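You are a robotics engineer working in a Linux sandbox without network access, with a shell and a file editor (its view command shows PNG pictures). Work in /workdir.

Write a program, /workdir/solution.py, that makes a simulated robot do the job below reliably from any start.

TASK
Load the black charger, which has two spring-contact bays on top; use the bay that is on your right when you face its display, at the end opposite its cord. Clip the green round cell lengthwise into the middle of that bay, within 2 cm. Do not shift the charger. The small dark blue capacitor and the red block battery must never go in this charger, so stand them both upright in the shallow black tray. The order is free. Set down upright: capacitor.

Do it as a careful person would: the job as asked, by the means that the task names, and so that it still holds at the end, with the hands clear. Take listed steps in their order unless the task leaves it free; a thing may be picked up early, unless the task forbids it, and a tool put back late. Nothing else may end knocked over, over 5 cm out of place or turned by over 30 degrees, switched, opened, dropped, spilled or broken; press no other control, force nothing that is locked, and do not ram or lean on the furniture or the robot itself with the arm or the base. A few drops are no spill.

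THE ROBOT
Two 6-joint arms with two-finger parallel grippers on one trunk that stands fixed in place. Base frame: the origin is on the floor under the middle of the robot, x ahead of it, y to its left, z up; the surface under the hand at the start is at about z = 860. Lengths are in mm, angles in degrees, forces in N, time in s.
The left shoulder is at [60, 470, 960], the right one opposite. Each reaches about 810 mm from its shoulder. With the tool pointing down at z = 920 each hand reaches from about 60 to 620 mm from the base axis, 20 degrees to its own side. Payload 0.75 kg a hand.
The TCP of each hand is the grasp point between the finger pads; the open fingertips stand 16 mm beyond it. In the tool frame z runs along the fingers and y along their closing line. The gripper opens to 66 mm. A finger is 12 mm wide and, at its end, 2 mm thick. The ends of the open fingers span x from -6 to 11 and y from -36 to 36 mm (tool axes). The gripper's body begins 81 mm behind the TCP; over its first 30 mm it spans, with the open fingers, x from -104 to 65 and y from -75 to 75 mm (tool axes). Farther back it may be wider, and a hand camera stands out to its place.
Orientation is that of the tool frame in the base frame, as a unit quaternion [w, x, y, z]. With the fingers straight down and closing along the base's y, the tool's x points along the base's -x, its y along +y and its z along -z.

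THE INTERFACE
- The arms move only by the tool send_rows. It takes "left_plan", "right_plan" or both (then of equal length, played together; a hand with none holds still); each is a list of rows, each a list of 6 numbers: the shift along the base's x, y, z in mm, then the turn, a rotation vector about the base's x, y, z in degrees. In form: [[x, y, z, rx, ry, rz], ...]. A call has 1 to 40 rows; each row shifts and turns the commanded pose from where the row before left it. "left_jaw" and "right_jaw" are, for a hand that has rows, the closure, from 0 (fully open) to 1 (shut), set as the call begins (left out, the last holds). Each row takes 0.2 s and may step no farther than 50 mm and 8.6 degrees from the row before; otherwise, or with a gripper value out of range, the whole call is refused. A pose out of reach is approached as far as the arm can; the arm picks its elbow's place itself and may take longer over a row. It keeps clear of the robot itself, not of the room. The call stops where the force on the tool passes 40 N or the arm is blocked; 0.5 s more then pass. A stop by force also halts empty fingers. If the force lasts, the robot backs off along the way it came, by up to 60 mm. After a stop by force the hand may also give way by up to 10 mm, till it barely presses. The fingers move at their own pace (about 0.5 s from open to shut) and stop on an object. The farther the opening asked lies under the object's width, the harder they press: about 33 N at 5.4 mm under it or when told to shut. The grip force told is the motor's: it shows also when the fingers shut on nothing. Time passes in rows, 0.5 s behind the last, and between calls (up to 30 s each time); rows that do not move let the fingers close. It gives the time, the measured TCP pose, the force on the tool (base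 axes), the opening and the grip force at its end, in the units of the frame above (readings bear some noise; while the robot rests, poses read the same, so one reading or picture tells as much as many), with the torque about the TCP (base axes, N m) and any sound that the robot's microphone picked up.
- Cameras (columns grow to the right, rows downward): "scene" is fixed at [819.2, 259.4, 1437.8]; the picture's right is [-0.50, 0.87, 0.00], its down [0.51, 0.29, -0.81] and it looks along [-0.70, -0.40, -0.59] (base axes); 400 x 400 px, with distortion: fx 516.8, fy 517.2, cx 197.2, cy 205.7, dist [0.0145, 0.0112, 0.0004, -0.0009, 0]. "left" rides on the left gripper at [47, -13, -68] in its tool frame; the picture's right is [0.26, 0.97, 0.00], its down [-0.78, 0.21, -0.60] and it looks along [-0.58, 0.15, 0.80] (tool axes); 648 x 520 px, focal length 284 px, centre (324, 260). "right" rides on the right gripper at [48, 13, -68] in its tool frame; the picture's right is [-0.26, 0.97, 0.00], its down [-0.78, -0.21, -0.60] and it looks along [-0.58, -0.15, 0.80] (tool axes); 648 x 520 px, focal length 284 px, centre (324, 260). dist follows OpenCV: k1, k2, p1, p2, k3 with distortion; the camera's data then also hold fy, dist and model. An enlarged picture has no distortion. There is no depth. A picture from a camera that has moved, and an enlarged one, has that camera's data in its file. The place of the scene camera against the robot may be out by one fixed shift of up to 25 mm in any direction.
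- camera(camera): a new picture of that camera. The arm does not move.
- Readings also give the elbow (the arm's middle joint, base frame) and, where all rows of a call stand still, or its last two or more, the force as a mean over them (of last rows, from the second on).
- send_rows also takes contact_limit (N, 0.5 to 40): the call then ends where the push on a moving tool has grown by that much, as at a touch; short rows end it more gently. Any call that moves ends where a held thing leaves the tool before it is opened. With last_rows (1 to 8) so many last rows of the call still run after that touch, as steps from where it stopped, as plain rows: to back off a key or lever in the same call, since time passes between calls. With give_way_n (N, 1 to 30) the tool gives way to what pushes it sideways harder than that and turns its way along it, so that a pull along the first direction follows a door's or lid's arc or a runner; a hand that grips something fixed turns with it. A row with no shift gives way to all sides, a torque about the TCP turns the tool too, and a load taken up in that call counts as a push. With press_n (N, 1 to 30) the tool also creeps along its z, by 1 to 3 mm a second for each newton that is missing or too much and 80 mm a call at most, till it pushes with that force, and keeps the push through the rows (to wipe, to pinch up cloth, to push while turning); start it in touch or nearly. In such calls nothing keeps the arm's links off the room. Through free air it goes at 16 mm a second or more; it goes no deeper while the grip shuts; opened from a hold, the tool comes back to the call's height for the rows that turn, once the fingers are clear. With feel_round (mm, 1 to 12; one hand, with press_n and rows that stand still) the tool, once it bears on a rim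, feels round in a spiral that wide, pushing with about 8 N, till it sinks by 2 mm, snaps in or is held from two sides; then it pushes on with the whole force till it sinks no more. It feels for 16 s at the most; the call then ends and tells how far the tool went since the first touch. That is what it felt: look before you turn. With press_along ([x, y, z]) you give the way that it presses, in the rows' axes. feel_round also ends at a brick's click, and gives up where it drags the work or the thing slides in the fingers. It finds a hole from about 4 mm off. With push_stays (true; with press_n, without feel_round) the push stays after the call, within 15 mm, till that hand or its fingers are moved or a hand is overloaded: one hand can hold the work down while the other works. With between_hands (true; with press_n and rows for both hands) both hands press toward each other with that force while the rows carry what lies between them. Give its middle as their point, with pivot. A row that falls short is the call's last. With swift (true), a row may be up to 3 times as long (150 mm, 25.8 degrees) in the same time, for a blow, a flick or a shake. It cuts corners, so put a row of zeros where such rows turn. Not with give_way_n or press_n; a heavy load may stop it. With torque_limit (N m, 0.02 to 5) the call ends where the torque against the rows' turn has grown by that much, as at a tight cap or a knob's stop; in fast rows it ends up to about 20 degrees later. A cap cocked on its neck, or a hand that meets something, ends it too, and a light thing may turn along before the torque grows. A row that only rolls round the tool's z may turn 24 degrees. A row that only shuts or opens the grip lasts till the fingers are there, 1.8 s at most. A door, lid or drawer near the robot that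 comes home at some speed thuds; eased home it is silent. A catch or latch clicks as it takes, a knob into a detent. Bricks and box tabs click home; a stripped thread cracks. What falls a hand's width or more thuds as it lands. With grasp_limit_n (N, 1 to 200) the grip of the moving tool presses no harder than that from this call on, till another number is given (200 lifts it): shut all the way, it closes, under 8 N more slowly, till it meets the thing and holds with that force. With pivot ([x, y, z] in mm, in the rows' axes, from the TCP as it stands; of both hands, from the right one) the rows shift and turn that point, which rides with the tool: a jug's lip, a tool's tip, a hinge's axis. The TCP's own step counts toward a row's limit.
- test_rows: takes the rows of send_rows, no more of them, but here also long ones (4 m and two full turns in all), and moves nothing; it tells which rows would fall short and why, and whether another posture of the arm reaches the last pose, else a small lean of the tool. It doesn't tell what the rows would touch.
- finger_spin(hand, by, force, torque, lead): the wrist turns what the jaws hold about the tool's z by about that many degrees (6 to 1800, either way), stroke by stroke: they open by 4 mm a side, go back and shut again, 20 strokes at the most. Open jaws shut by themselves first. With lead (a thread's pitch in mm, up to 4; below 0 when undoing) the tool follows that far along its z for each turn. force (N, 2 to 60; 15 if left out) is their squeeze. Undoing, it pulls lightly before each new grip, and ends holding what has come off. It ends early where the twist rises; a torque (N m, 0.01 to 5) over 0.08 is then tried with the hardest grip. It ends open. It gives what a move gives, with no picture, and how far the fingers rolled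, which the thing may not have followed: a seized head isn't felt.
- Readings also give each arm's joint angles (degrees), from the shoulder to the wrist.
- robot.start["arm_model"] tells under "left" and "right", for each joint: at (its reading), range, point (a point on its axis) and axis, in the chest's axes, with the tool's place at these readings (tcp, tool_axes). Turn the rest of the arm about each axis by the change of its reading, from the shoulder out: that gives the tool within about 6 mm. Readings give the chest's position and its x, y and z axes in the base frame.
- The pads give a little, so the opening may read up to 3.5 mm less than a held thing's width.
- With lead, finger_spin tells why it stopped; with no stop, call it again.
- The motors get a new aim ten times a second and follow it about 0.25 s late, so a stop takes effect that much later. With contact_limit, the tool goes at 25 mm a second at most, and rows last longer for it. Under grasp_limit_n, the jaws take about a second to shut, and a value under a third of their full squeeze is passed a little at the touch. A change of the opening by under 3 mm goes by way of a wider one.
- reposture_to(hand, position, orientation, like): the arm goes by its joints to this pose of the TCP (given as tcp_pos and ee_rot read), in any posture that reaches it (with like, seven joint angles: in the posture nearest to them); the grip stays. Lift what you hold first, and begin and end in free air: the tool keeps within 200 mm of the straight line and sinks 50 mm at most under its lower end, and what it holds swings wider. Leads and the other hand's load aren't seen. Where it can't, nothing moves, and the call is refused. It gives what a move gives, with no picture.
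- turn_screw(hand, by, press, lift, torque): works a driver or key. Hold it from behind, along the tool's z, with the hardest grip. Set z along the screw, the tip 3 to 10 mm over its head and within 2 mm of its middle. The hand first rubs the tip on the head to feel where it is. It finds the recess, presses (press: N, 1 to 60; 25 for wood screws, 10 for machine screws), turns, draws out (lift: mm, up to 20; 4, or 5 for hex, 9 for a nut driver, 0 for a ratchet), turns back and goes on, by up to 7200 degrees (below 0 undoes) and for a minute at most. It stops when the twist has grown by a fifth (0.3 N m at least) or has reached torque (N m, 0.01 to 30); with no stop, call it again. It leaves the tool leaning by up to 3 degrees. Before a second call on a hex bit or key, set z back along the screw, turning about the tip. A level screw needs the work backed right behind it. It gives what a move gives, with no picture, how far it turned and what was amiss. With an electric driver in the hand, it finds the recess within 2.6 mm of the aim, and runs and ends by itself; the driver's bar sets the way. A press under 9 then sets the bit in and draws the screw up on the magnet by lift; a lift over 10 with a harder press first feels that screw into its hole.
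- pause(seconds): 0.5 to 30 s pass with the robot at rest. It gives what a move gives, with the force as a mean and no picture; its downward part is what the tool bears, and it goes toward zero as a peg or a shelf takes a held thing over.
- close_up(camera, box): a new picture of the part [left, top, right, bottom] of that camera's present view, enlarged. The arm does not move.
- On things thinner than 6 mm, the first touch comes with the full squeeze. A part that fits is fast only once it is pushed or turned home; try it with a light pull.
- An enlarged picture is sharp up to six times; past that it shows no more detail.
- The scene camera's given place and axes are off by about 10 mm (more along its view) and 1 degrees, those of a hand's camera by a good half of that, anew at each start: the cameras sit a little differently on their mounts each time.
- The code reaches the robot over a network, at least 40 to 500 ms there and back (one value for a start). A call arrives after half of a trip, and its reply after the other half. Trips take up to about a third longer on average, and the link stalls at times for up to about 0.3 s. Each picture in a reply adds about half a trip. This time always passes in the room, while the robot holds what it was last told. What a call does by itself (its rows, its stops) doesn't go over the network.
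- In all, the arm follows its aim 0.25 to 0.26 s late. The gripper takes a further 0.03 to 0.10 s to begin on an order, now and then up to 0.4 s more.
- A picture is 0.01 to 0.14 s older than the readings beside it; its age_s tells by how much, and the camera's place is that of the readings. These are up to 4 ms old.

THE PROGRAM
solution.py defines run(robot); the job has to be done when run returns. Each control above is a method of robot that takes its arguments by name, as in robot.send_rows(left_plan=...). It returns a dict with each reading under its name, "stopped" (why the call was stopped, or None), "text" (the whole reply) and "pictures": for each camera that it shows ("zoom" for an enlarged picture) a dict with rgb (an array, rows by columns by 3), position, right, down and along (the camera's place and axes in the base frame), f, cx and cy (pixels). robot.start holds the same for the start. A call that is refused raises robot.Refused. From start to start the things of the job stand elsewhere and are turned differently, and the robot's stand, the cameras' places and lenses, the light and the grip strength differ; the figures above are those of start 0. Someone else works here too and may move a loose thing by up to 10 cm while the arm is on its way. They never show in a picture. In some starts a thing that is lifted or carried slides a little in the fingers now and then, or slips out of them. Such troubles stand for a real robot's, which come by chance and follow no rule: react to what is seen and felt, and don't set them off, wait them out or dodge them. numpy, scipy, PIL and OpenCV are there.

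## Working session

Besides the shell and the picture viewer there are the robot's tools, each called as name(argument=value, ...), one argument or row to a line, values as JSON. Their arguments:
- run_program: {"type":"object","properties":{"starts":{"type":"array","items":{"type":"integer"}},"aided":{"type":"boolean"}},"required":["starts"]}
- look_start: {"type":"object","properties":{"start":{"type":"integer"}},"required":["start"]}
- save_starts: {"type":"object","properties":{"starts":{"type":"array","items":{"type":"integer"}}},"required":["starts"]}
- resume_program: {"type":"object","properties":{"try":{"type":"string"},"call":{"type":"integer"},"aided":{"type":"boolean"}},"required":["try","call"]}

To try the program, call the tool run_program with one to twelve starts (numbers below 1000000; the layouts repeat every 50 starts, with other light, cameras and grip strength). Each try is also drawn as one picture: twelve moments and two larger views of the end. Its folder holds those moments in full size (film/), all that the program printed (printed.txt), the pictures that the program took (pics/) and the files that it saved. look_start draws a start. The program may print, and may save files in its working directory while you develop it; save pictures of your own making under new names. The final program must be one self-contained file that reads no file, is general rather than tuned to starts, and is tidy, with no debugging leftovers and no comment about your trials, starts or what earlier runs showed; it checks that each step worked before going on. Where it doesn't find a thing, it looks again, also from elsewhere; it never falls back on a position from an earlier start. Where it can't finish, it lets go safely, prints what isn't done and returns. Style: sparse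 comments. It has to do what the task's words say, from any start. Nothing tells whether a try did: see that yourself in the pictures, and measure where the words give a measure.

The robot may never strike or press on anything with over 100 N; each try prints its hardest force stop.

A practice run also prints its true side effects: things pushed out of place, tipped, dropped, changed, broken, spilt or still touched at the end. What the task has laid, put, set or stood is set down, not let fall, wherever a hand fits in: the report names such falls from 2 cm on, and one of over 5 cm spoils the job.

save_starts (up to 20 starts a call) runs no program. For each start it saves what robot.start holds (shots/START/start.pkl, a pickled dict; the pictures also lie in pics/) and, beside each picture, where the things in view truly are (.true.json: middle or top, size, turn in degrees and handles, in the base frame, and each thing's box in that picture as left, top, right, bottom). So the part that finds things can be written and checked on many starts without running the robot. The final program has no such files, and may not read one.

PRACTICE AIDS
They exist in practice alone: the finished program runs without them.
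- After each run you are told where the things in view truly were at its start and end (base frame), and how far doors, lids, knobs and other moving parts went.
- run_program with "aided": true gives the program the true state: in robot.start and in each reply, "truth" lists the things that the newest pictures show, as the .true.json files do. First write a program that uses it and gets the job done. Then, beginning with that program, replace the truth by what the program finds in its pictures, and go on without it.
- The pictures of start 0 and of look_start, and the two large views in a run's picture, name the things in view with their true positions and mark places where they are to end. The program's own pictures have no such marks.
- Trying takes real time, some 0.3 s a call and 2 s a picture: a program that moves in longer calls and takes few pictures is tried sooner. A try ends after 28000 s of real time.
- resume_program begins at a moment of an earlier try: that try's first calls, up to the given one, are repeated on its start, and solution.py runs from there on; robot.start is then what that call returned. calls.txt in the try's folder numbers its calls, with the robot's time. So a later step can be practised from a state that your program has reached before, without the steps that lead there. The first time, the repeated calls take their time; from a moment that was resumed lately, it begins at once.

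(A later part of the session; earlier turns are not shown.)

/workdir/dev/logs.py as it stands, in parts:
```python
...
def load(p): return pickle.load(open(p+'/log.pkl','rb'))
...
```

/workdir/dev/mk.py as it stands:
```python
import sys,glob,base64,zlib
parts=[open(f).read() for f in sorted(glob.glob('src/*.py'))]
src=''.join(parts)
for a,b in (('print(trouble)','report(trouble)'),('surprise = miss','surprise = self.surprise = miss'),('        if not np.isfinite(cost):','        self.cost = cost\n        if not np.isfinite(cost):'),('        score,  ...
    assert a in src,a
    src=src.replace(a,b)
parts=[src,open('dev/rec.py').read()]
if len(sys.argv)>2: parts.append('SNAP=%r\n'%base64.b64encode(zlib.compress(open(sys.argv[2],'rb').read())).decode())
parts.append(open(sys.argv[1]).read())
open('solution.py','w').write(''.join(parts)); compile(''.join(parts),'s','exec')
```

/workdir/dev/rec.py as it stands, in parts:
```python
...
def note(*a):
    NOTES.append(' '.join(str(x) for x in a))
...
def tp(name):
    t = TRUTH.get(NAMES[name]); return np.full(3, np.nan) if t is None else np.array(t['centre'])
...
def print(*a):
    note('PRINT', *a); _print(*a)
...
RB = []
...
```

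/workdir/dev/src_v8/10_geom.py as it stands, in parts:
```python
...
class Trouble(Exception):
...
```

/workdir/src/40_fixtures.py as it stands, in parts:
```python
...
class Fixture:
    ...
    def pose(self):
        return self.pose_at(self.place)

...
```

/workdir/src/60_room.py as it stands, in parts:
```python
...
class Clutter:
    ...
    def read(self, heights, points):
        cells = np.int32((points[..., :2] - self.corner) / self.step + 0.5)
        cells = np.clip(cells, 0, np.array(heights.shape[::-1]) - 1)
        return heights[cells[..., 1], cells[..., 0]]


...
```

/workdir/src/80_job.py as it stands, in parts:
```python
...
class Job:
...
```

View /workdir/pics/show.png

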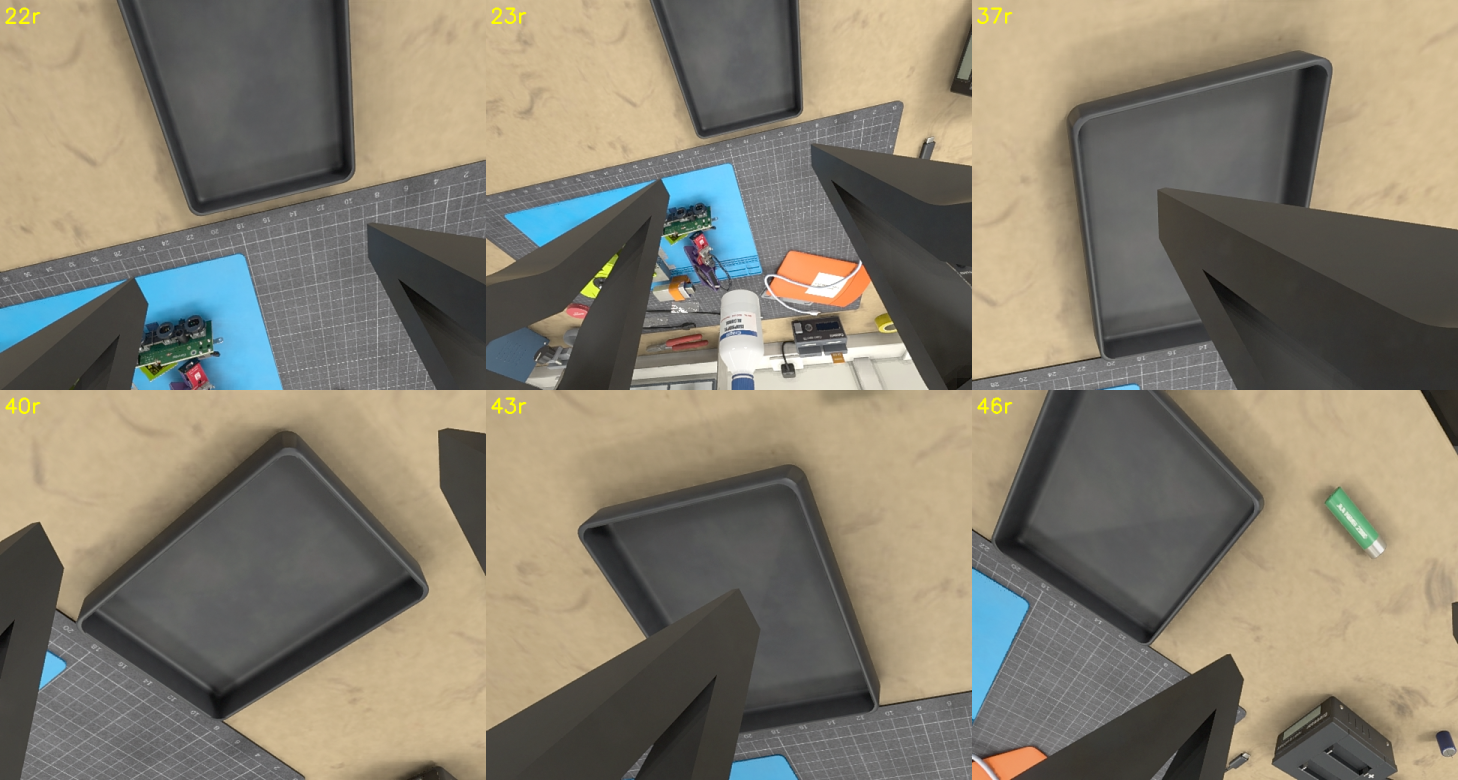

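```bash
cd /workdir && cat > dev/e17.py <<'EOF'

SURVEYS = [0]
_survey = Job.survey
def survey(self):
    SURVEYS[0] += 1; note('SURVEY', RB[0].n); _survey(self)
    for f in (self.room.charger, self.room.tray): note('FIX', f.name, f.known, f.place, 'err', f.pose.p[:2] - tp(f.name)[:2])
Job.survey = survey
_take = Job.take
def take(self, thing):
    if SURVEYS[0] == 1 and thing.name == 'capacitor': raise Trouble('forced')
    return _take(self, thing)
Job.take = take
EOF
python3 dev/mk.py dev/e17.py
```

```text
(no output)
```

run_program(
  starts=[22014,30021],
  aided=true,
)

```text
start 22014: the program ran to its end; ended at 353 s after 330 calls; force stops 0; side effects: none; picture: runs/037_start22014/film.png
truly, at the start (base frame, mm): rechargeable cell middle [364.0, 63.0, 867.0], turned 0.0 degrees; right charger bay top [448.0, 50.0, 896.0], turned 0.0 degrees; capacitor middle [243.0, 108.0, 875.0], turned -45.0 degrees; antistatic tray top [380.0, -200.0, 863.0], turned 0.0 degrees; block battery middle [257.0, 210.0, 884.0], turned 106.0 degrees; cell charger cord middle [451.0, 202.0, 878.0]; cell charger middle [430.0, 50.0, 883.0], turned 0.0 degrees; antistatic tray middle [380.0, -200.0, 871.0], turned 0.0 degrees; cell charger plug middle [440.0, 300.0, 881.0], turned 0.0 degrees; antistatic brush middle [490.0, 220.0, 868.0], turned 0.0 degrees; cleaning cloth middle [318.0, 368.0, 861.0]; blue audio board middle [535.0, 282.0, 865.0], turned -98.0 degrees; supply lead plug middle [538.0, 0.0, 863.0], turned -90.0 degrees; supply lead middle [616.0, 99.0, 863.0]; lab beaker middle [525.0, 440.0, 907.0], turned -90.0 degrees; four-port controller board middle [576.0, -324.0, 882.0], turned -90.0 degrees
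truly, at the end (base frame, mm): rechargeable cell middle [447.0, 52.0, 903.0], turned 1.0 degrees; right charger bay top [448.0, 52.0, 896.0], turned 1.0 degrees; capacitor middle [413.0, -196.0, 879.0], turned -133.0 degrees; antistatic tray top [381.0, -200.0, 863.0], turned 0.0 degrees; block battery middle [349.0, -198.0, 888.0], turned 105.0 degrees; cleaning cloth middle [318.0, 368.0, 861.0]; cell charger plug middle [440.0, 300.0, 881.0], turned 0.0 degrees; antistatic tray middle [381.0, -200.0, 871.0], turned 0.0 degrees; cell charger cord middle [451.0, 203.0, 878.0]; antistatic brush middle [490.0, 221.0, 868.0], turned -1.0 degrees; blue audio board middle [535.0, 282.0, 865.0], turned -98.0 degrees; four-port controller board middle [576.0, -324.0, 882.0], turned -90.0 degrees; reset lever middle [570.0, -271.0, 894.0], turned to -0.0 degrees (shut 0.0, open 22.0); card loader board middle [590.0, -463.0, 882.0], turned -88.0 degrees; disc hub middle [620.0, -453.0, 919.0], turned to -0.0 degrees (shut 0.0, open 360.0); ultrasonic bath power switch middle [617.0, 374.0, 891.0], turned to -12.0 degrees (shut -12.0, open 12.0)
truly, parts that move: disc hub turns from 0 (shut) to 360 (open) degrees: -0 at the start, -0 to -0 on the way, -0 at the end; ultrasonic bath power switch turns from -12 (shut) to 12 (open) degrees: -12 at the start, -12 to -12 on the way, -12 at the end; voltage dial turns from 0 (shut) to 240 (open) degrees: 0 at the start, 0 to 0 on the way, 0 at the end; left contact spring slides from 0 (shut) to 3 (open) mm: -0 at the start, -0 to -0 on the way, -0 at the end; right contact spring slides from 0 (shut) to 3 (open) mm: -0 at the start, -0 to 1.2 on the way, 1.2 at the end; fan push switch slides from 0 (shut) to 3 (open) mm: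 -0 at the start, -0 to -0 on the way, -0 at the end; reset lever turns from 0 (shut) to 22 (open) degrees: -0 at the start, -0 to -0 on the way, -0 at the end
TROUBLE 126 forced
TROUBLE 129 forced
TROUBLE 132 forced
TROUBLE 135 forced
TROUBLE 138 forced
Done: the battery in the tray
Done: the capacitor in the tray
Done: the cell in the charger

start 30021: the program ran to its end; ended at 348 s after 325 calls; force stops 0; side effects: none; picture: runs/037_start30021/film.png
truly, at the start (base frame, mm): rechargeable cell middle [309.0, -126.0, 867.0], turned 0.0 degrees; right charger bay top [448.0, 0.0, 896.0], turned 0.0 degrees; capacitor middle [315.0, 98.0, 875.0], turned -94.0 degrees; antistatic tray top [380.0, -250.0, 863.0], turned 0.0 degrees; block battery middle [397.0, 154.0, 884.0], turned -73.0 degrees; cell charger middle [430.0, 0.0, 883.0], turned 0.0 degrees; right contact spring middle [448.0, -25.0, 903.0], slid to -0.0 (shut 0.0, open 3.0); cell charger cord middle [451.0, 152.0, 878.0]; antistatic tray middle [380.0, -250.0, 871.0], turned 0.0 degrees; cell charger plug middle [440.0, 250.0, 881.0], turned 0.0 degrees; antistatic brush middle [490.0, 170.0, 868.0], turned 0.0 degrees; cleaning cloth middle [318.0, 318.0, 861.0]; supply lead plug middle [538.0, -50.0, 863.0], turned -90.0 degrees; blue audio board middle [535.0, 232.0, 865.0], turned -98.0 degrees; supply lead middle [616.0, 49.0, 863.0]; four-port controller board middle [576.0, -374.0, 882.0], turned -90.0 degrees
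truly, at the end (base frame, mm): rechargeable cell middle [448.0, 4.0, 903.0], turned 0.0 degrees; right charger bay top [448.0, 3.0, 896.0], turned 1.0 degrees; capacitor middle [413.0, -250.0, 879.0], turned -130.0 degrees; antistatic tray top [381.0, -249.0, 863.0], turned 0.0 degrees; block battery middle [350.0, -248.0, 888.0], turned -90.0 degrees; cleaning cloth middle [318.0, 318.0, 861.0]; antistatic tray middle [381.0, -249.0, 871.0], turned 0.0 degrees; cell charger plug middle [440.0, 251.0, 881.0], turned 0.0 degrees; lab beaker middle [525.0, 390.0, 907.0], turned -90.0 degrees; jug of flux cleaner middle [505.0, 500.0, 923.0], turned 0.0 degrees; cell charger cord middle [451.0, 154.0, 878.0]; four-port controller board middle [576.0, -374.0, 882.0], turned -90.0 degrees; antistatic brush middle [490.0, 172.0, 868.0], turned -1.0 degrees; blue audio board middle [535.0, 232.0, 865.0], turned -98.0 degrees; card loader board middle [590.0, -513.0, 882.0], turned -88.0 degrees; fan push switch middle [630.0, -341.0, 903.0], slid to -0.0 (shut 0.0, open 3.0)
truly, parts that move: right contact spring slides from 0 (shut) to 3 (open) mm: -0 at the start, -0 to 1.8 on the way, 1.2 at the end; ultrasonic bath power switch turns from -12 (shut) to 12 (open) degrees: -12 at the start, -12 to -12 on the way, -12 at the end; fan push switch slides from 0 (shut) to 3 (open) mm: -0 at the start, -0 to -0 on the way, -0 at the end; left contact spring slides from 0 (shut) to 3 (open) mm: -0 at the start, -0 to -0 on the way, -0 at the end; disc hub turns from 0 (shut) to 360 (open) degrees: -0 at the start, -0 to -0 on the way, -0 at the end; fan rotor turns from 0 (shut) to 360 (open) degrees: 0 at the start, 0 to 0 on the way, 0 at the end; bath start button slides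 from 0 (shut) to 2 (open) mm: -0 at the start, -0 to -0 on the way, -0 at the end; reset lever turns from 0 (shut) to 22 (open) degrees: -0 at the start, -0 to -0 on the way, -0 at the end
TROUBLE 129 forced
TROUBLE 132 forced
TROUBLE 135 forced
TROUBLE 138 forced
TROUBLE 141 forced
Done: the battery in the tray
Done: the capacitor in the tray
Done: the cell in the charger
```

```bash
cd /workdir && for r in runs/037*; do echo $r; grep -E "SURVEY|FIX|CHARGER|LAY|PRESS|HOME|^push|ARRIVED.*cell|not yet.*cell|STOP" $r/notes.txt | cut -c1-170; done; cat dev/p1.py
```

```text
runs/037_start22014
SURVEY 0
FIX charger True [436.4  47.5   0.2] err [ 6.4 -2.5]
FIX tray True [ 382.4 -201.2    0.4] err [ 2.4 -1.2]
not yet 143 cell [-64.9  12.8 -36.8] [-0.3 57.3 -0. ] true [-66.  13. -16.] [860.0, 874.0]
    ~ 167 CHARGER 430 51 883 yaw 1.0 tilt 0
LAY 167 model [16.3  1.8  9.5] true [16.  2. 30.] [899.0, 928.0]
not yet 174 cell [15.9  1.4  5.8] [-0.6 56.6 -9.1] true [16.  1. 26.] [895.0, 922.0]
PRESS 174 left [453.1  46.2 910.5] y-88 p-20 r0 stretch 547
push 183 [-0.  1. -4.] [454.2  37.6 909.4] [ 8.1 -7.9  8.4] w 9.3 0.2 true [17.  1. 20.]
HOME True [453.7  32.  910.5] rise 9.0
push 189 [ 0. -1. -4.] [451.9  61.2 908.4] [-5.9  5.   6.6] w 8.3 0.9 true [17.  1. 20.]
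HOME True [453.2  60.  910.5] rise 0.0
ARRIVED 200 cell [16.4  1.1 -0.5] [-1.  57.3  1. ] true [17.  1. 20.] [896.0, 910.0]
SURVEY 200
FIX charger True [436.8  50.4   0.9] err [ 6.8 -0.6]
FIX tray True [ 383.  -200.     0.3] err [ 3. -0.]
ARRIVED 313 cell [17.4  0.8 -0.5] [-1.  57.3  0.1] true [17.  1. 20.] [896.0, 910.0]
ARRIVED 329 cell [17.1  0.6 -0.3] [-1.7 57.3  1.1] true [17.  1. 20.] [896.0, 910.0]
runs/037_start30021
SURVEY 0
FIX charger True [430.7  -4.1   0.2] err [ 0.7 -4.1]
FIX tray True [ 379.4 -252.8    0.2] err [-0.6 -2.8]
not yet 152 cell [-121.2 -124.5  -38.3] [-0.2 57.3  0.5] true [-121. -126.  -16.] [860.0, 874.0]
    ~ 175 CHARGER 431 2 883 yaw 1.0 tilt 0
LAY 175 model [18.8  4.2  8.8] true [18.  2. 29.] [899.0, 925.0]
    ~ 176 CHARGER 431 3 883 yaw 2.0 tilt 0
not yet 182 cell [17.6  0.9  5.2] [  0.8  55.5 -14.1] true [18.  1. 25.] [895.0, 921.0]
PRESS 182 right [446.3   2.4 910.3] y94 p-19 r-10 stretch 552
push 191 [-0.  1. -4.] [444.3 -11.7 916.4] [-4.7 -5.8  3.3] w 8.6 0.2 true [17.  1. 24.]
push 192 [-0.   1.7 -7. ] [443.8 -12.4 912. ] [ 1.5 -2.1  5.9] w 9.2 1.7 true [17.  1. 22.]
    ~ 193 CHARGER 431 3 883 yaw 1.0 tilt 0
push 193 [ -0.1   2.5 -10. ] [444.8 -12.  908.9] [ 9.4  7.3 15. ] w 9.6 2.2 true [17.  1. 20.]
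HOME True [446.6 -11.7 910.3] rise 8.6
push 200 [ 0. -1. -4.] [445.8  16.4 909. ] [-3.6 -1.2  6.4] w 8.1 0.3 true [17.  1. 20.]
HOME True [446.   16.3 910.3] rise 0.0
ARRIVED 211 cell [16.9 -0.3  2. ] [ 0.5 57.2 -3.1] true [17.  1. 20.] [896.0, 910.0]
SURVEY 211
FIX charger True [431.7  -1.5   1.1] err [ 0.7 -4.5]
FIX tray True [ 379.4 -253.3   -0.1] err [-0.6 -3.3]
ARRIVED 310 cell [17.9  0.5 -0.5] [-1.7 57.2  2.1] true [17.  1. 20.] [896.0, 910.0]
ARRIVED 324 cell [17.1 -0.1 -0.4] [-2.3 57.2  3. ] true [17.  1. 20.] [896.0, 910.0]
import glob,re,sys,numpy as np
num=lambda s:np.array(re.findall(r'-?\d+\.?\d*',s),float)
for d in sorted(sum([glob.glob('runs/%s_*'%a) for a in sys.argv[1:]],[])):
    L=open(d+'/notes.txt').read().splitlines(); P=[]; out=[]
    for l in L:
        if l.startswith('PRESS'): out.append(l.split()[2][0]+' '+' '.join(l.split()[-5:-2])+' s'+l.split()[-1])
        if l.startswith('LAY'): out.append('LAY%s'%num(l.split('model')[1].split('true')[0]))
        if l.startswith('push'): b=re.findall(r'\[(.*?)\]',l); P.append((num(b[0]),num(b[1]),num(b[3])))
        if 'CHARGER' in l: (P if P else out).append('C(%d,%d)'%tuple(num(l.split('CHARGER')[1])[:2]))
        if l.startswith('HOME'):
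            h=num(re.findall(r'\[(.*?)\]',l)[0]); s=''
            for p in P:
                if isinstance(p,str): s+=' '+p; continue
                e=p[1]-h; s+=' %d:%.0f,%.0f,%.1f/%d'%(-p[0][2],e[0],e[1]*np.sign(p[0][1]),e[2],p[2][2]-20)
            out.append('{'+s+' }'); P=[]
    print(d[5:],*out)
```

```bash
cd /workdir && cat > dev/t4.py <<'EOF'
import sys,glob,re,pickle,numpy as np
rows=[]
for run in sorted(sum((glob.glob('runs/%s*'%a) for a in sys.argv[1:]),[])):
    try: R=pickle.load(open(run+'/rec.pkl','rb')); L=open(run+'/notes.txt').read().splitlines()
    except Exception: continue
    c0=[r['truth'].get('cell charger') for r in R if r['truth'].get('cell charger')]
    if not c0: continue
    a,b=c0[0],c0[-1]; d=np.subtract(b['centre'],a['centre'])
    ev=[];stage='-';prev=np.array(a['centre'][:2])
    for l in L:
        w=l.split()
        if not w: continue
        if w[0]=='PLAN': stage='take-'+w[2][:3]
        if w[0]=='route': stage='carry'
        if w[0]=='LAY': stage='letgo'
        if w[0]=='PRESS': stage='press'; 
        if w[0]=='HOME': stage='press2'
        if w[0]=='~' and w[2]=='CHARGER':
            p=np.array([int(w[3]),int(w[4])]); ev.append('%s%s'%(stage,(p-prev).astype(int).tolist())); prev=p
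    rows.append(np.hypot(*d[:2]))
    if rows[-1]>=2: print(run[5:],d[:2],b.get('yaw'),' '.join(ev))
print(len(rows),np.percentile(rows,[50,75,90,95,100]))
EOF
python3 dev/t4.py 029 030 031 034 037
```

```text
030_start1003 [-4. -4.] -1.0 letgo[-1, 0] press[-2, 0] press2[0, -1] press2[0, -1] press2[-1, -2]
030_start3015 [-4.  2.] 0.0 carry[0, 1] letgo[-4, 1]
030_start5022 [2. 2.] -2.0 take-cap[2, 2]
031_start1003 [-2.  1.] 1.0 letgo[0, 1] press2[-2, 0]
031_start5022 [1. 2.] 1.0 carry[1, 2]
031_start5510 [ 1. -2.] -1.0 press[1, -2] press[0, 0]
034_start28012 [-4.  0.] -1.0 letgo[-3, 0] press[1, 1] press2[-1, -1] press[0, 0] press2[-1, 0]
037_start30021 [1. 3.] 1.0 carry[1, 2] letgo[0, 1] press[0, 0]
44 [0.         1.10355339 2.65071938 3.87434165 5.65685425]
```

```bash
cd /workdir && for r in 030_start3015 034_start28012 030_start1003 031_start5022; do echo == $r; awk '/^PLAN.*cell/{p=1} p' runs/$r/notes.txt | grep -E "PLAN|route|settle|grip|CHARGER|LAY|PRESS|HOME|^push|ARRIVED.*cell|not yet.*cell|STOP" | cut -c1-150 | tail -32; done
```

```text
== 030_start3015
PLAN 188 cell left open 30 [329.4 -72.4 861.9] y-90 p-19 r0 bay cost 5.9
settle 199 [ 1.  -0.7  0.2 -0.7 -0.1  0.1] F [-5.6  9.2  0.7]
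settle 200 [ 0.2  0.6 -0.8  0.   0.1 -0.1] F [-4.2  8.9  3.2]
grip 201 12.4 29.4 [327.4 -76.2 861.9] y-90 p-19 r0
route 204 [326.2 -74.2 935.6] y-90 p-19 r0 > [507.4  -6.4 942.8] y-94 p-33 r9 [ 0. -0.  0.]
settle 219 [-0.7 -0.8 -0.8  0.2  1.  -0.7] F [ 16.5 -13.   -2.3]
    ~ 220 CHARGER 480 1 883 yaw 1.0 tilt 0
LAY 220 model [15.7  2.1  5.4] true [16.  1. 26.] [895.0, 922.0]
    ~ 221 CHARGER 476 2 883 yaw 0.0 tilt 0
grip 221 17.6 0.2 [502.2   1.8 908. ] y-93 p-32 r9
not yet 227 cell [18.5  1.6  5.9] [ -2.3  56.  -12.1] true [19.  0. 25.] [895.0, 921.0]
PRESS 227 left [499.6  -2.5 911.9] y-94 p-39 r4 stretch 552
settle 234 [-0.2  0.6 -0.8  0.1 -0.1  0. ] F [0.1 0.8 2.3]
push 236 [-0.  1. -4.] [496.7 -14.3 912.1] [ 2.8 -4.8  5.8] w 7.2 0.7 true [19.  1. 20.]
HOME True [499.  -15.9 911.9] rise 9.0
settle 241 [ 0.6  0.7 -1.1  0.5 -0.3  0.2] F [ 18.9 -14.3  -2.3]
push 243 [ 0. -1. -4.] [498.9  11.8 910. ] [ 6.3 -2.6  8.5] w 9.3 2.2 true [18.  1. 20.]
HOME True [499.   12.1 911.9] rise 0.0
ARRIVED 254 cell [17.6  3.8  1.6] [-0.3 57.3  1.1] true [18.  1. 20.] [896.0, 910.0]
ARRIVED 269 cell [18.2  0.2 -1.1] [-0.3 57.3  0. ] true [18.  1. 20.] [896.0, 910.0]
== 034_start28012
settle 203 [ 0.2  0.6 -0.2 -0.2  0.   0.1] F [ 9.8  7.5 -2.9]
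settle 207 [-1.  -1.4 -1.5  0.3  0.3  0.5] F [-4.  -7.8  8.9]
grip 208 12.9 27.2 [ 263.  -143.5  864. ] y96 p-28 r-9
route 211 [ 260.2 -147.6  934.8] y96 p-27 r-9 > [449.   -4.2 939.9] y95 p-14 r-9 [ 0. -0.  0.]
settle 219 [ 0.3  0.1 -1.3  0.2 -0.  -0.3] F [ 8.2  9.4 -4. ]
LAY 221 model [17.5  1.9  7.1] true [18.  1. 27.] [896.0, 924.0]
    ~ 222 CHARGER 427 0 883 yaw 0.0 tilt 0
grip 222 18.0 0.1 [450.5  -0.9 906.5] y94 p-14 r-9
not yet 228 cell [18.9  0.1  4.7] [ -4.3  55.2 -14.9] true [20.  1. 25.] [895.0, 921.0]
PRESS 228 right [446.6   0.5 910.4] y92 p-19 r-4 stretch 563
settle 234 [ 0.6  0.2  1.7  0.2 -0.5  0.1] F [2.6 1.9 5.8]
push 236 [-0.  1. -4.] [444.1 -12.1 918.9] [ 4.3  4.6 -3.5] w 7.0 0.5 true [20.  1. 24.]
push 237 [-0.   1.7 -7. ] [442.8 -12.8 916.3] [14.  13.2  2.3] w 7.0 0.3 true [20.  1. 23.]
    ~ 238 CHARGER 428 1 883 yaw 0.0 tilt 0
push 238 [ -0.    2.5 -10. ] [441.4 -12.9 910.6] [ 0.8 -0.3 13.4] w 7.0 0.3 true [18.  0. 20.]
HOME True [446.3 -13.3 910.4] rise 8.8
settle 242 [-0.2  0.2 -0.5  0.  -0.6  0.1] F [-18.3 -20.3  -5.5]
    ~ 244 CHARGER 427 0 883 yaw 0.0 tilt 0
push 244 [ 0. -1. -4.] [446.4  13.2 910.5] [15.8 16.7  2.1] w 8.2 0.3 true [19.  1. 20.]
HOME True [446.2  14.7 910.4] rise 0.0
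not yet 255 cell [18.4 -0.4  1.5] [ 0.5 57.2 -4. ] true [19.  1. 20.] [896.0, 910.0]
PRESS 255 right [446.    1.3 910.4] y91 p-19 r-4 stretch 562
settle 261 [ 0.5 -0.4  0.5  0.1 -0.2  0. ] F [3.2 2.3 6.1]
push 263 [-0.  1. -4.] [446.2 -12.5 909.7] [10.5 11.4 10.5] w 8.6 1.7 true [19.  1. 20.]
    ~ 264 CHARGER 427 0 883 yaw -1.0 tilt 0
HOME True [445.9 -12.9 910.4] rise 4.0
settle 267 [ 0.3 -0.7  0.6  0.1 -0.5 -0.1] F [-18.6 -20.9  -5. ]
    ~ 269 CHARGER 426 0 883 yaw -1.0 tilt 0
push 269 [ 0. -1. -4.] [444.5  13.2 910.9] [19.3 21.7  4.2] w 8.7 0.7 true [19.  0. 20.]
HOME True [445.8  15.1 910.4] rise 0.0
ARRIVED 280 cell [17.2 -1.3 -0.1] [ 1.2 57.1 -4.9] true [19.  0. 20.] [896.0, 910.0]
ARRIVED 294 cell [17.5 -1.   1.6] [ 2.1 57.2 -2.9] true [19.  0. 20.] [896.0, 910.0]
== 030_start1003
PLAN 158 cell right open 22 [ 335.7 -192.9  866.5] y100 p-28 r-20 bay cost 12.5
settle 166 [-0.7  0.6  0.1 -0.   0.   0.1] F [-9.5 -9.1  3.1]
settle 167 [ 0.3 -0.3 -0.7 -0.4 -0.2 -0.5] F [ -9.9 -11.8   6.5]
grip 168 12.6 32.6 [ 334.9 -188.7  867.3] y100 p-27 r-19
route 171 [ 331.8 -188.3  937.5] y100 p-28 r-19 > [493.2  -6.1 943. ] y100 p-14 r-19 [ 0. -0.  0.]
settle 178 [-0.7  0.1 -0.5  0.3 -0.1  0.1] F [-15.6 -17.1  -1.9]
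LAY 179 model [16.8  1.7  5.7] true [16.  1. 25.] [895.0, 922.0]
    ~ 180 CHARGER 479 0 883 yaw 0.0 tilt 0
grip 180 17.7 0.0 [498.9   4.3 909. ] y99 p-15 r-19
not yet 186 cell [16.7  0.8  5.2] [ -0.4  55.6 -13.9] true [16.  1. 25.] [895.0, 921.0]
PRESS 186 right [498.2   5.5 911.9] y93 p-39 r-4 stretch 552
settle 195 [ 0.6 -0.2  0.8  0.4 -0.4 -0.3] F [-20.6 -17.   -1.6]
push 197 [ 0.  1. -4.] [497.9  -9.3 918.7] [20.6 15.7  0.6] w 8.2 0.6 true [17.  0. 24.]
    ~ 198 CHARGER 477 0 883 yaw -1.0 tilt 0
push 198 [ 0.   1.7 -7. ] [494.3  -9.4 911.2] [7.9 4.5 9.9] w 8.6 2.4 true [16.  0. 20.]
HOME True [497.9  -9.  911.9] rise 9.0
settle 205 [ 1.   0.6  1.4  0.8 -1.1 -0.7] F [-20.3 -17.5  -2.6]
push 207 [-0. -1. -4.] [499.9  17.5 913.1] [22.3 18.8  3. ] w 7.7 0.0 true [16.  0. 20.]
    ~ 208 CHARGER 477 -1 883 yaw -1.0 tilt 0
push 208 [-0.  -1.7 -7. ] [499.3  16.6 913.1] [13.1 13.1  2.9] w 7.7 0.0 true [16.  0. 20.]
    ~ 209 CHARGER 477 -2 883 yaw -1.0 tilt 0
push 209 [ -0.   -2.5 -10. ] [499.   14.9 913. ] [12.1 14.5  5.5] w 7.6 0.0 true [15.  0. 20.]
    ~ 210 CHARGER 476 -4 883 yaw -1.0 tilt 0
push 210 [ -0.   -3.2 -13. ] [498.2  13.  912.8] [3.9 7.  8.2] w 7.5 0.0 true [16.  0. 20.]
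HOME True [498.2  19.  911.9] rise 0.0
ARRIVED 221 cell [15.9 -0.  -0.1] [ 2.3 57.1 -3.6] true [16.  0. 20.] [896.0, 910.0]
ARRIVED 235 cell [17.  -0.1 -1.5] [-0.1 57.2  2.4] true [16.  0. 20.] [896.0, 910.0]
== 031_start5022
PLAN 194 cell left open 22 [373.4 -40.7 862.6] y-94 p-9 r20 bay cost 7.7
settle 204 [-1.1 -0.4  1.6 -0.3  0.5 -0.1] F [-7.7 14.1 -0.6]
settle 205 [-0.4 -0.3 -1.6  0.1  0.2 -0.2] F [-11.4  21.3  -0.4]
grip 206 12.7 26.2 [372.5 -43.7 865. ] y-93 p-9 r20
route 209 [373.  -44.5 936.2] y-93 p-9 r19 > [455.6  -4.7 943.5] y-91 p-24 r4 [ 0. -0.  0.]
settle 220 [-0.4 -0.3 -0.1  0.7  0.5 -0.2] F [ 19.4 -19.3   2.5]
    ~ 222 CHARGER 431 2 883 yaw 1.0 tilt 0
LAY 222 model [17.1  3.3  7.5] true [16.  1. 28.] [897.0, 925.0]
grip 223 17.6 0.1 [454.3  -0.1 910.1] y-91 p-24 r4
not yet 229 cell [16.1  1.8  4. ] [  0.5  56.1 -11.7] true [16.  2. 25.] [894.0, 923.0]
PRESS 229 left [454.4  -5.2 911.2] y-91 p-29 r4 stretch 543
settle 235 [ 0.1 -0.2  2.6  0.1 -0.4 -0.3] F [-16.5  18.6  -3.1]
push 237 [-0.  1. -4.] [454.5 -18.3 911.4] [ 2.1 -3.4  4.9] w 7.2 0.5 true [17.  1. 20.]
HOME True [454.6 -19.1 911.2] rise 8.0
settle 243 [ 0.5 -0.3  0.4  0.3 -0.1 -0.2] F [ 19.7 -17.9   0.8]
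push 245 [ 0. -1. -4.] [454.8   9.2 910.4] [ 6.2 -3.4 12.4] w 8.7 1.0 true [17.  1. 20.]
HOME True [454.2   8.9 911.2] rise 0.0
ARRIVED 256 cell [17.1  2.4  1.8] [-1.  57.3  1.3] true [17.  1. 20.] [894.0, 912.0]
PLAN 263 battery right open 35 [ 300.6 -180.5  867.4] y-161 p40 r0 tray cost 14.4
settle 273 [-1.   0.2 -2.4  1.2 -0.8  0.9] F [ 0.1  4.1 -7.7]
settle 276 [-0.4  0.6  1.1 -0.2  0.6 -0. ] F [-0.4  1.   5.1]
grip 277 25.8 26.0 [ 301.3 -178.9  867. ] y-161 p40 r0
route 283 [ 302.6 -178.5  920. ] y-161 p40 r0 > [ 418.9 -255.   933.3] y-76 p-57 r1 [-0. -0.  0.]
settle 291 [-0.7 -1.6 -2.3 -0.3  0.4  0.2] F [13.3 15.9 -3.8]
grip 293 35.5 0.0 [ 425.9 -253.2  885.4] y-75 p-51 r0
ARRIVED 308 cell [17.6  0.9  0.1] [-3.5 57.1  3.6] true [17.  1. 20.] [894.0, 912.0]
ARRIVED 322 cell [17.5  0.1 -0.3] [-2.8 57.2  2.6] true [17.  1. 20.] [894.0, 912.0]
```

```bash
cd /workdir && python3 dev/mk.py dev/none.py
```

```text
(no output)
```

run_program(
  starts=[31000,31101,31202,31304,31405,31506,31607,31708,31813,31916,32017,32119],
  aided=true,
)

```text
start 31000: the program ran to its end; ended at 239 s after 245 calls; force stops 0; side effects: none; picture: runs/038_start31000/film.png
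truly, at the start (base frame, mm): rechargeable cell middle [368.0, -72.0, 867.0], turned 0.0 degrees; right charger bay top [448.0, 50.0, 896.0], turned 0.0 degrees; capacitor middle [279.0, 98.0, 875.0], turned 64.0 degrees; antistatic tray top [380.0, -200.0, 863.0], turned 0.0 degrees; block battery middle [362.0, 200.0, 884.0], turned 26.0 degrees; antistatic tray middle [380.0, -200.0, 871.0], turned 0.0 degrees; left contact spring middle [413.0, 25.0, 903.0], slid to -0.0 (shut 0.0, open 3.0); right contact spring middle [448.0, 25.0, 903.0], slid to -0.0 (shut 0.0, open 3.0); cell charger middle [430.0, 50.0, 883.0], turned 0.0 degrees; four-port controller board middle [576.0, -324.0, 882.0], turned -90.0 degrees; cell charger cord middle [451.0, 202.0, 878.0]; fan push switch middle [630.0, -291.0, 903.0], slid to -0.0 (shut 0.0, open 3.0); supply lead plug middle [538.0, 0.0, 863.0], turned -90.0 degrees; antistatic brush middle [490.0, 220.0, 868.0], turned 0.0 degrees; printed fan bracket middle [650.0, -301.0, 890.0], turned -94.0 degrees; cleaning cloth middle [318.0, 368.0, 861.0]
truly, at the end (base frame, mm): rechargeable cell middle [448.0, 51.0, 903.0], turned 0.0 degrees; right charger bay top [448.0, 50.0, 896.0], turned 0.0 degrees; capacitor middle [428.0, -199.0, 879.0], turned -33.0 degrees; antistatic tray top [380.0, -200.0, 863.0], turned 0.0 degrees; block battery middle [349.0, -201.0, 888.0], turned -2.0 degrees; cleaning cloth middle [318.0, 368.0, 861.0]; cell charger plug middle [440.0, 300.0, 881.0], turned 0.0 degrees; antistatic tray middle [380.0, -200.0, 871.0], turned 0.0 degrees; cell charger cord middle [451.0, 202.0, 878.0]; antistatic brush middle [490.0, 220.0, 868.0], turned 0.0 degrees; four-port controller board middle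 [576.0, -324.0, 882.0], turned -90.0 degrees; card loader board middle [590.0, -463.0, 882.0], turned -88.0 degrees; ultrasonic bath power switch middle [617.0, 374.0, 891.0], turned to -12.0 degrees (shut -12.0, open 12.0); bath start button middle [620.0, 422.0, 892.0], slid to -0.0 (shut 0.0, open 2.0); disc hub middle [620.0, -453.0, 919.0], turned to -0.0 degrees (shut 0.0, open 360.0); cell charger middle [430.0, 50.0, 883.0], turned 0.0 degrees
truly, parts that move: left contact spring slides from 0 (shut) to 3 (open) mm: -0 at the start, -0 to -0 on the way, -0 at the end; right contact spring slides from 0 (shut) to 3 (open) mm: -0 at the start, -0 to 1.2 on the way, 1.1 at the end; fan push switch slides from 0 (shut) to 3 (open) mm: -0 at the start, -0 to -0 on the way, -0 at the end; disc hub turns from 0 (shut) to 360 (open) degrees: -0 at the start, -0 to -0 on the way, -0 at the end; ultrasonic bath power switch turns from -12 (shut) to 12 (open) degrees: -12 at the start, -12 to -12 on the way, -12 at the end; bench supply power switch turns from -12 (shut) to 12 (open) degrees: -12 at the start, -12 to -12 on the way, -12 at the end; reset lever turns from 0 (shut) to 22 (open) degrees: -0 at the start, -0 to -0 on the way, -0 at the end; bath start button slides from 0 (shut) to 2 (open) mm: -0 at the start, -0 to -0 on the way, -0 at the end
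Done: the battery in the tray
Done: the capacitor in the tray
Done: the cell in the charger

start 31101: the program ran to its end; ended at 345 s after 278 calls; force stops 0; side effects: none; picture: runs/038_start31101/film.png
truly, at the start (base frame, mm): rechargeable cell middle [330.0, -137.0, 867.0], turned 0.0 degrees; right charger bay top [498.0, 50.0, 896.0], turned 0.0 degrees; capacitor middle [420.0, 139.0, 875.0], turned -126.0 degrees; antistatic tray top [430.0, -200.0, 863.0], turned 0.0 degrees; block battery middle [390.0, 232.0, 884.0], turned -89.0 degrees; antistatic tray middle [430.0, -200.0, 871.0], turned 0.0 degrees; left contact spring middle [463.0, 25.0, 903.0], slid to -0.0 (shut 0.0, open 3.0); right contact spring middle [498.0, 25.0, 903.0], slid to -0.0 (shut 0.0, open 3.0); cell charger middle [480.0, 50.0, 883.0], turned 0.0 degrees; cell charger cord middle [501.0, 202.0, 878.0]; cell charger plug middle [490.0, 300.0, 881.0], turned 0.0 degrees; supply lead plug middle [588.0, 0.0, 863.0], turned -90.0 degrees; cleaning cloth middle [368.0, 368.0, 861.0]; antistatic brush middle [540.0, 220.0, 868.0], turned 0.0 degrees; blue audio board middle [585.0, 282.0, 865.0], turned -98.0 degrees; four-port controller board middle [626.0, -324.0, 882.0], turned -90.0 degrees
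truly, at the end (base frame, mm): rechargeable cell middle [497.0, 51.0, 903.0], turned 0.0 degrees; right charger bay top [498.0, 51.0, 896.0], turned 0.0 degrees; capacitor middle [475.0, -199.0, 879.0], turned -124.0 degrees; antistatic tray top [430.0, -200.0, 863.0], turned 0.0 degrees; block battery middle [400.0, -201.0, 888.0], turned -89.0 degrees; cleaning cloth middle [368.0, 368.0, 861.0]; cell charger plug middle [490.0, 300.0, 881.0], turned 0.0 degrees; antistatic tray middle [430.0, -200.0, 871.0], turned 0.0 degrees; cell charger cord middle [501.0, 202.0, 878.0]; antistatic brush middle [540.0, 220.0, 868.0], turned 0.0 degrees; four-port controller board middle [626.0, -324.0, 882.0], turned -90.0 degrees; card loader board middle [640.0, -463.0, 882.0], turned -88.0 degrees; cell charger middle [481.0, 50.0, 883.0], turned 0.0 degrees; disc hub middle [670.0, -453.0, 919.0], turned to -0.0 degrees (shut 0.0, open 360.0); left contact spring middle [463.0, 25.0, 903.0], slid to -0.0 (shut 0.0, open 3.0); ultrasonic bath power switch middle [667.0, 374.0, 891.0], turned to -12.0 degrees (shut -12.0, open 12.0)
truly, parts that move: left contact spring slides from 0 (shut) to 3 (open) mm: -0 at the start, -0 to -0 on the way, -0 at the end; right contact spring slides from 0 (shut) to 3 (open) mm: -0 at the start, -0 to 1.3 on the way, 1.1 at the end; ultrasonic bath power switch turns from -12 (shut) to 12 (open) degrees: -12 at the start, -12 to -12 on the way, -12 at the end; fan push switch slides from 0 (shut) to 3 (open) mm: -0 at the start, -0 to -0 on the way, -0 at the end; disc hub turns from 0 (shut) to 360 (open) degrees: -0 at the start, -0 to -0 on the way, -0 at the end; fan rotor turns from 0 (shut) to 360 (open) degrees: 0 at the start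, 0 to 0 on the way, 0 at the end; reset lever turns from 0 (shut) to 22 (open) degrees: -0 at the start, -0 to -0 on the way, -0 at the end
Done: the battery in the tray
Done: the capacitor in the tray
Done: the cell in the charger

start 31202: the program ran to its end; ended at 331 s after 305 calls; force stops 0; side effects: none; picture: runs/038_start31202/film.png
truly, at the start (base frame, mm): rechargeable cell middle [272.0, -95.0, 867.0], turned 0.0 degrees; right charger bay top [448.0, 50.0, 896.0], turned 0.0 degrees; capacitor middle [343.0, 130.0, 875.0], turned -89.0 degrees; antistatic tray top [380.0, -200.0, 863.0], turned 0.0 degrees; block battery middle [295.0, 262.0, 884.0], turned -139.0 degrees; cell charger middle [430.0, 50.0, 883.0], turned 0.0 degrees; cell charger cord middle [451.0, 202.0, 878.0]; antistatic tray middle [380.0, -200.0, 871.0], turned 0.0 degrees; antistatic brush middle [490.0, 220.0, 868.0], turned 0.0 degrees; cell charger plug middle [440.0, 300.0, 881.0], turned 0.0 degrees; supply lead plug middle [538.0, 0.0, 863.0], turned -90.0 degrees; cleaning cloth middle [318.0, 368.0, 861.0]; blue audio board middle [535.0, 282.0, 865.0], turned -98.0 degrees; supply lead middle [616.0, 99.0, 863.0]; lab beaker middle [525.0, 440.0, 907.0], turned -90.0 degrees; four-port controller board middle [576.0, -324.0, 882.0], turned -90.0 degrees
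truly, at the end (base frame, mm): rechargeable cell middle [453.0, 53.0, 903.0], turned 1.0 degrees; right charger bay top [451.0, 53.0, 896.0], turned 1.0 degrees; capacitor middle [413.0, -199.0, 879.0], turned -85.0 degrees; antistatic tray top [380.0, -200.0, 863.0], turned 0.0 degrees; block battery middle [349.0, -200.0, 888.0], turned 91.0 degrees; cleaning cloth middle [318.0, 368.0, 861.0]; cell charger plug middle [440.0, 301.0, 881.0], turned 0.0 degrees; antistatic tray middle [380.0, -200.0, 871.0], turned 0.0 degrees; cell charger cord middle [452.0, 204.0, 878.0]; antistatic brush middle [490.0, 222.0, 868.0], turned -1.0 degrees; four-port controller board middle [576.0, -324.0, 882.0], turned -90.0 degrees; reset lever middle [570.0, -272.0, 894.0], turned to -0.0 degrees (shut 0.0, open 22.0); card loader board middle [590.0, -463.0, 882.0], turned -88.0 degrees; disc hub middle [620.0, -453.0, 919.0], turned to -0.0 degrees (shut 0.0, open 360.0); ultrasonic bath power switch middle [617.0, 374.0, 891.0], turned to -12.0 degrees (shut -12.0, open 12.0); bath start button middle [620.0, 422.0, 892.0], slid to -0.0 (shut 0.0, open 2.0)
truly, parts that move: fan push switch slides from 0 (shut) to 3 (open) mm: -0 at the start, -0 to -0 on the way, -0 at the end; ultrasonic bath power switch turns from -12 (shut) to 12 (open) degrees: -12 at the start, -12 to -12 on the way, -12 at the end; voltage dial turns from 0 (shut) to 240 (open) degrees: 0 at the start, 0 to 0 on the way, 0 at the end; left contact spring slides from 0 (shut) to 3 (open) mm: -0 at the start, -0 to -0 on the way, -0 at the end; right contact spring slides from 0 (shut) to 3 (open) mm: -0 at the start, -0 to 1.2 on the way, 1.1 at the end; disc hub turns from 0 (shut) to 360 (open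) degrees: -0 at the start, -0 to -0 on the way, -0 at the end; reset lever turns from 0 (shut) to 22 (open) degrees: -0 at the start, -0 to -0 on the way, -0 at the end; bath start button slides from 0 (shut) to 2 (open) mm: -0 at the start, -0 to -0 on the way, -0 at the end
Done: the battery in the tray
Done: the capacitor in the tray
Done: the cell in the charger

start 31304: the program ran to its end; ended at 266 s after 257 calls; force stops 0; side effects: none; picture: runs/038_start31304/film.png
truly, at the start (base frame, mm): rechargeable cell middle [345.0, -18.0, 867.0], turned 0.0 degrees; right charger bay top [498.0, 50.0, 896.0], turned 0.0 degrees; capacitor middle [424.0, 177.0, 875.0], turned -88.0 degrees; antistatic tray top [430.0, -200.0, 863.0], turned 0.0 degrees; block battery middle [383.0, 264.0, 884.0], turned 73.0 degrees; cell charger middle [480.0, 50.0, 883.0], turned 0.0 degrees; cell charger cord middle [501.0, 202.0, 878.0]; antistatic tray middle [430.0, -200.0, 871.0], turned 0.0 degrees; cell charger plug middle [490.0, 300.0, 881.0], turned 0.0 degrees; antistatic brush middle [540.0, 220.0, 868.0], turned 0.0 degrees; cleaning cloth middle [368.0, 368.0, 861.0]; supply lead plug middle [588.0, 0.0, 863.0], turned -90.0 degrees; blue audio board middle [585.0, 282.0, 865.0], turned -98.0 degrees; supply lead middle [666.0, 99.0, 863.0]; lab beaker middle [575.0, 440.0, 907.0], turned -90.0 degrees; ultrasonic bath power switch middle [667.0, 374.0, 891.0], turned to -12.0 degrees (shut -12.0, open 12.0)
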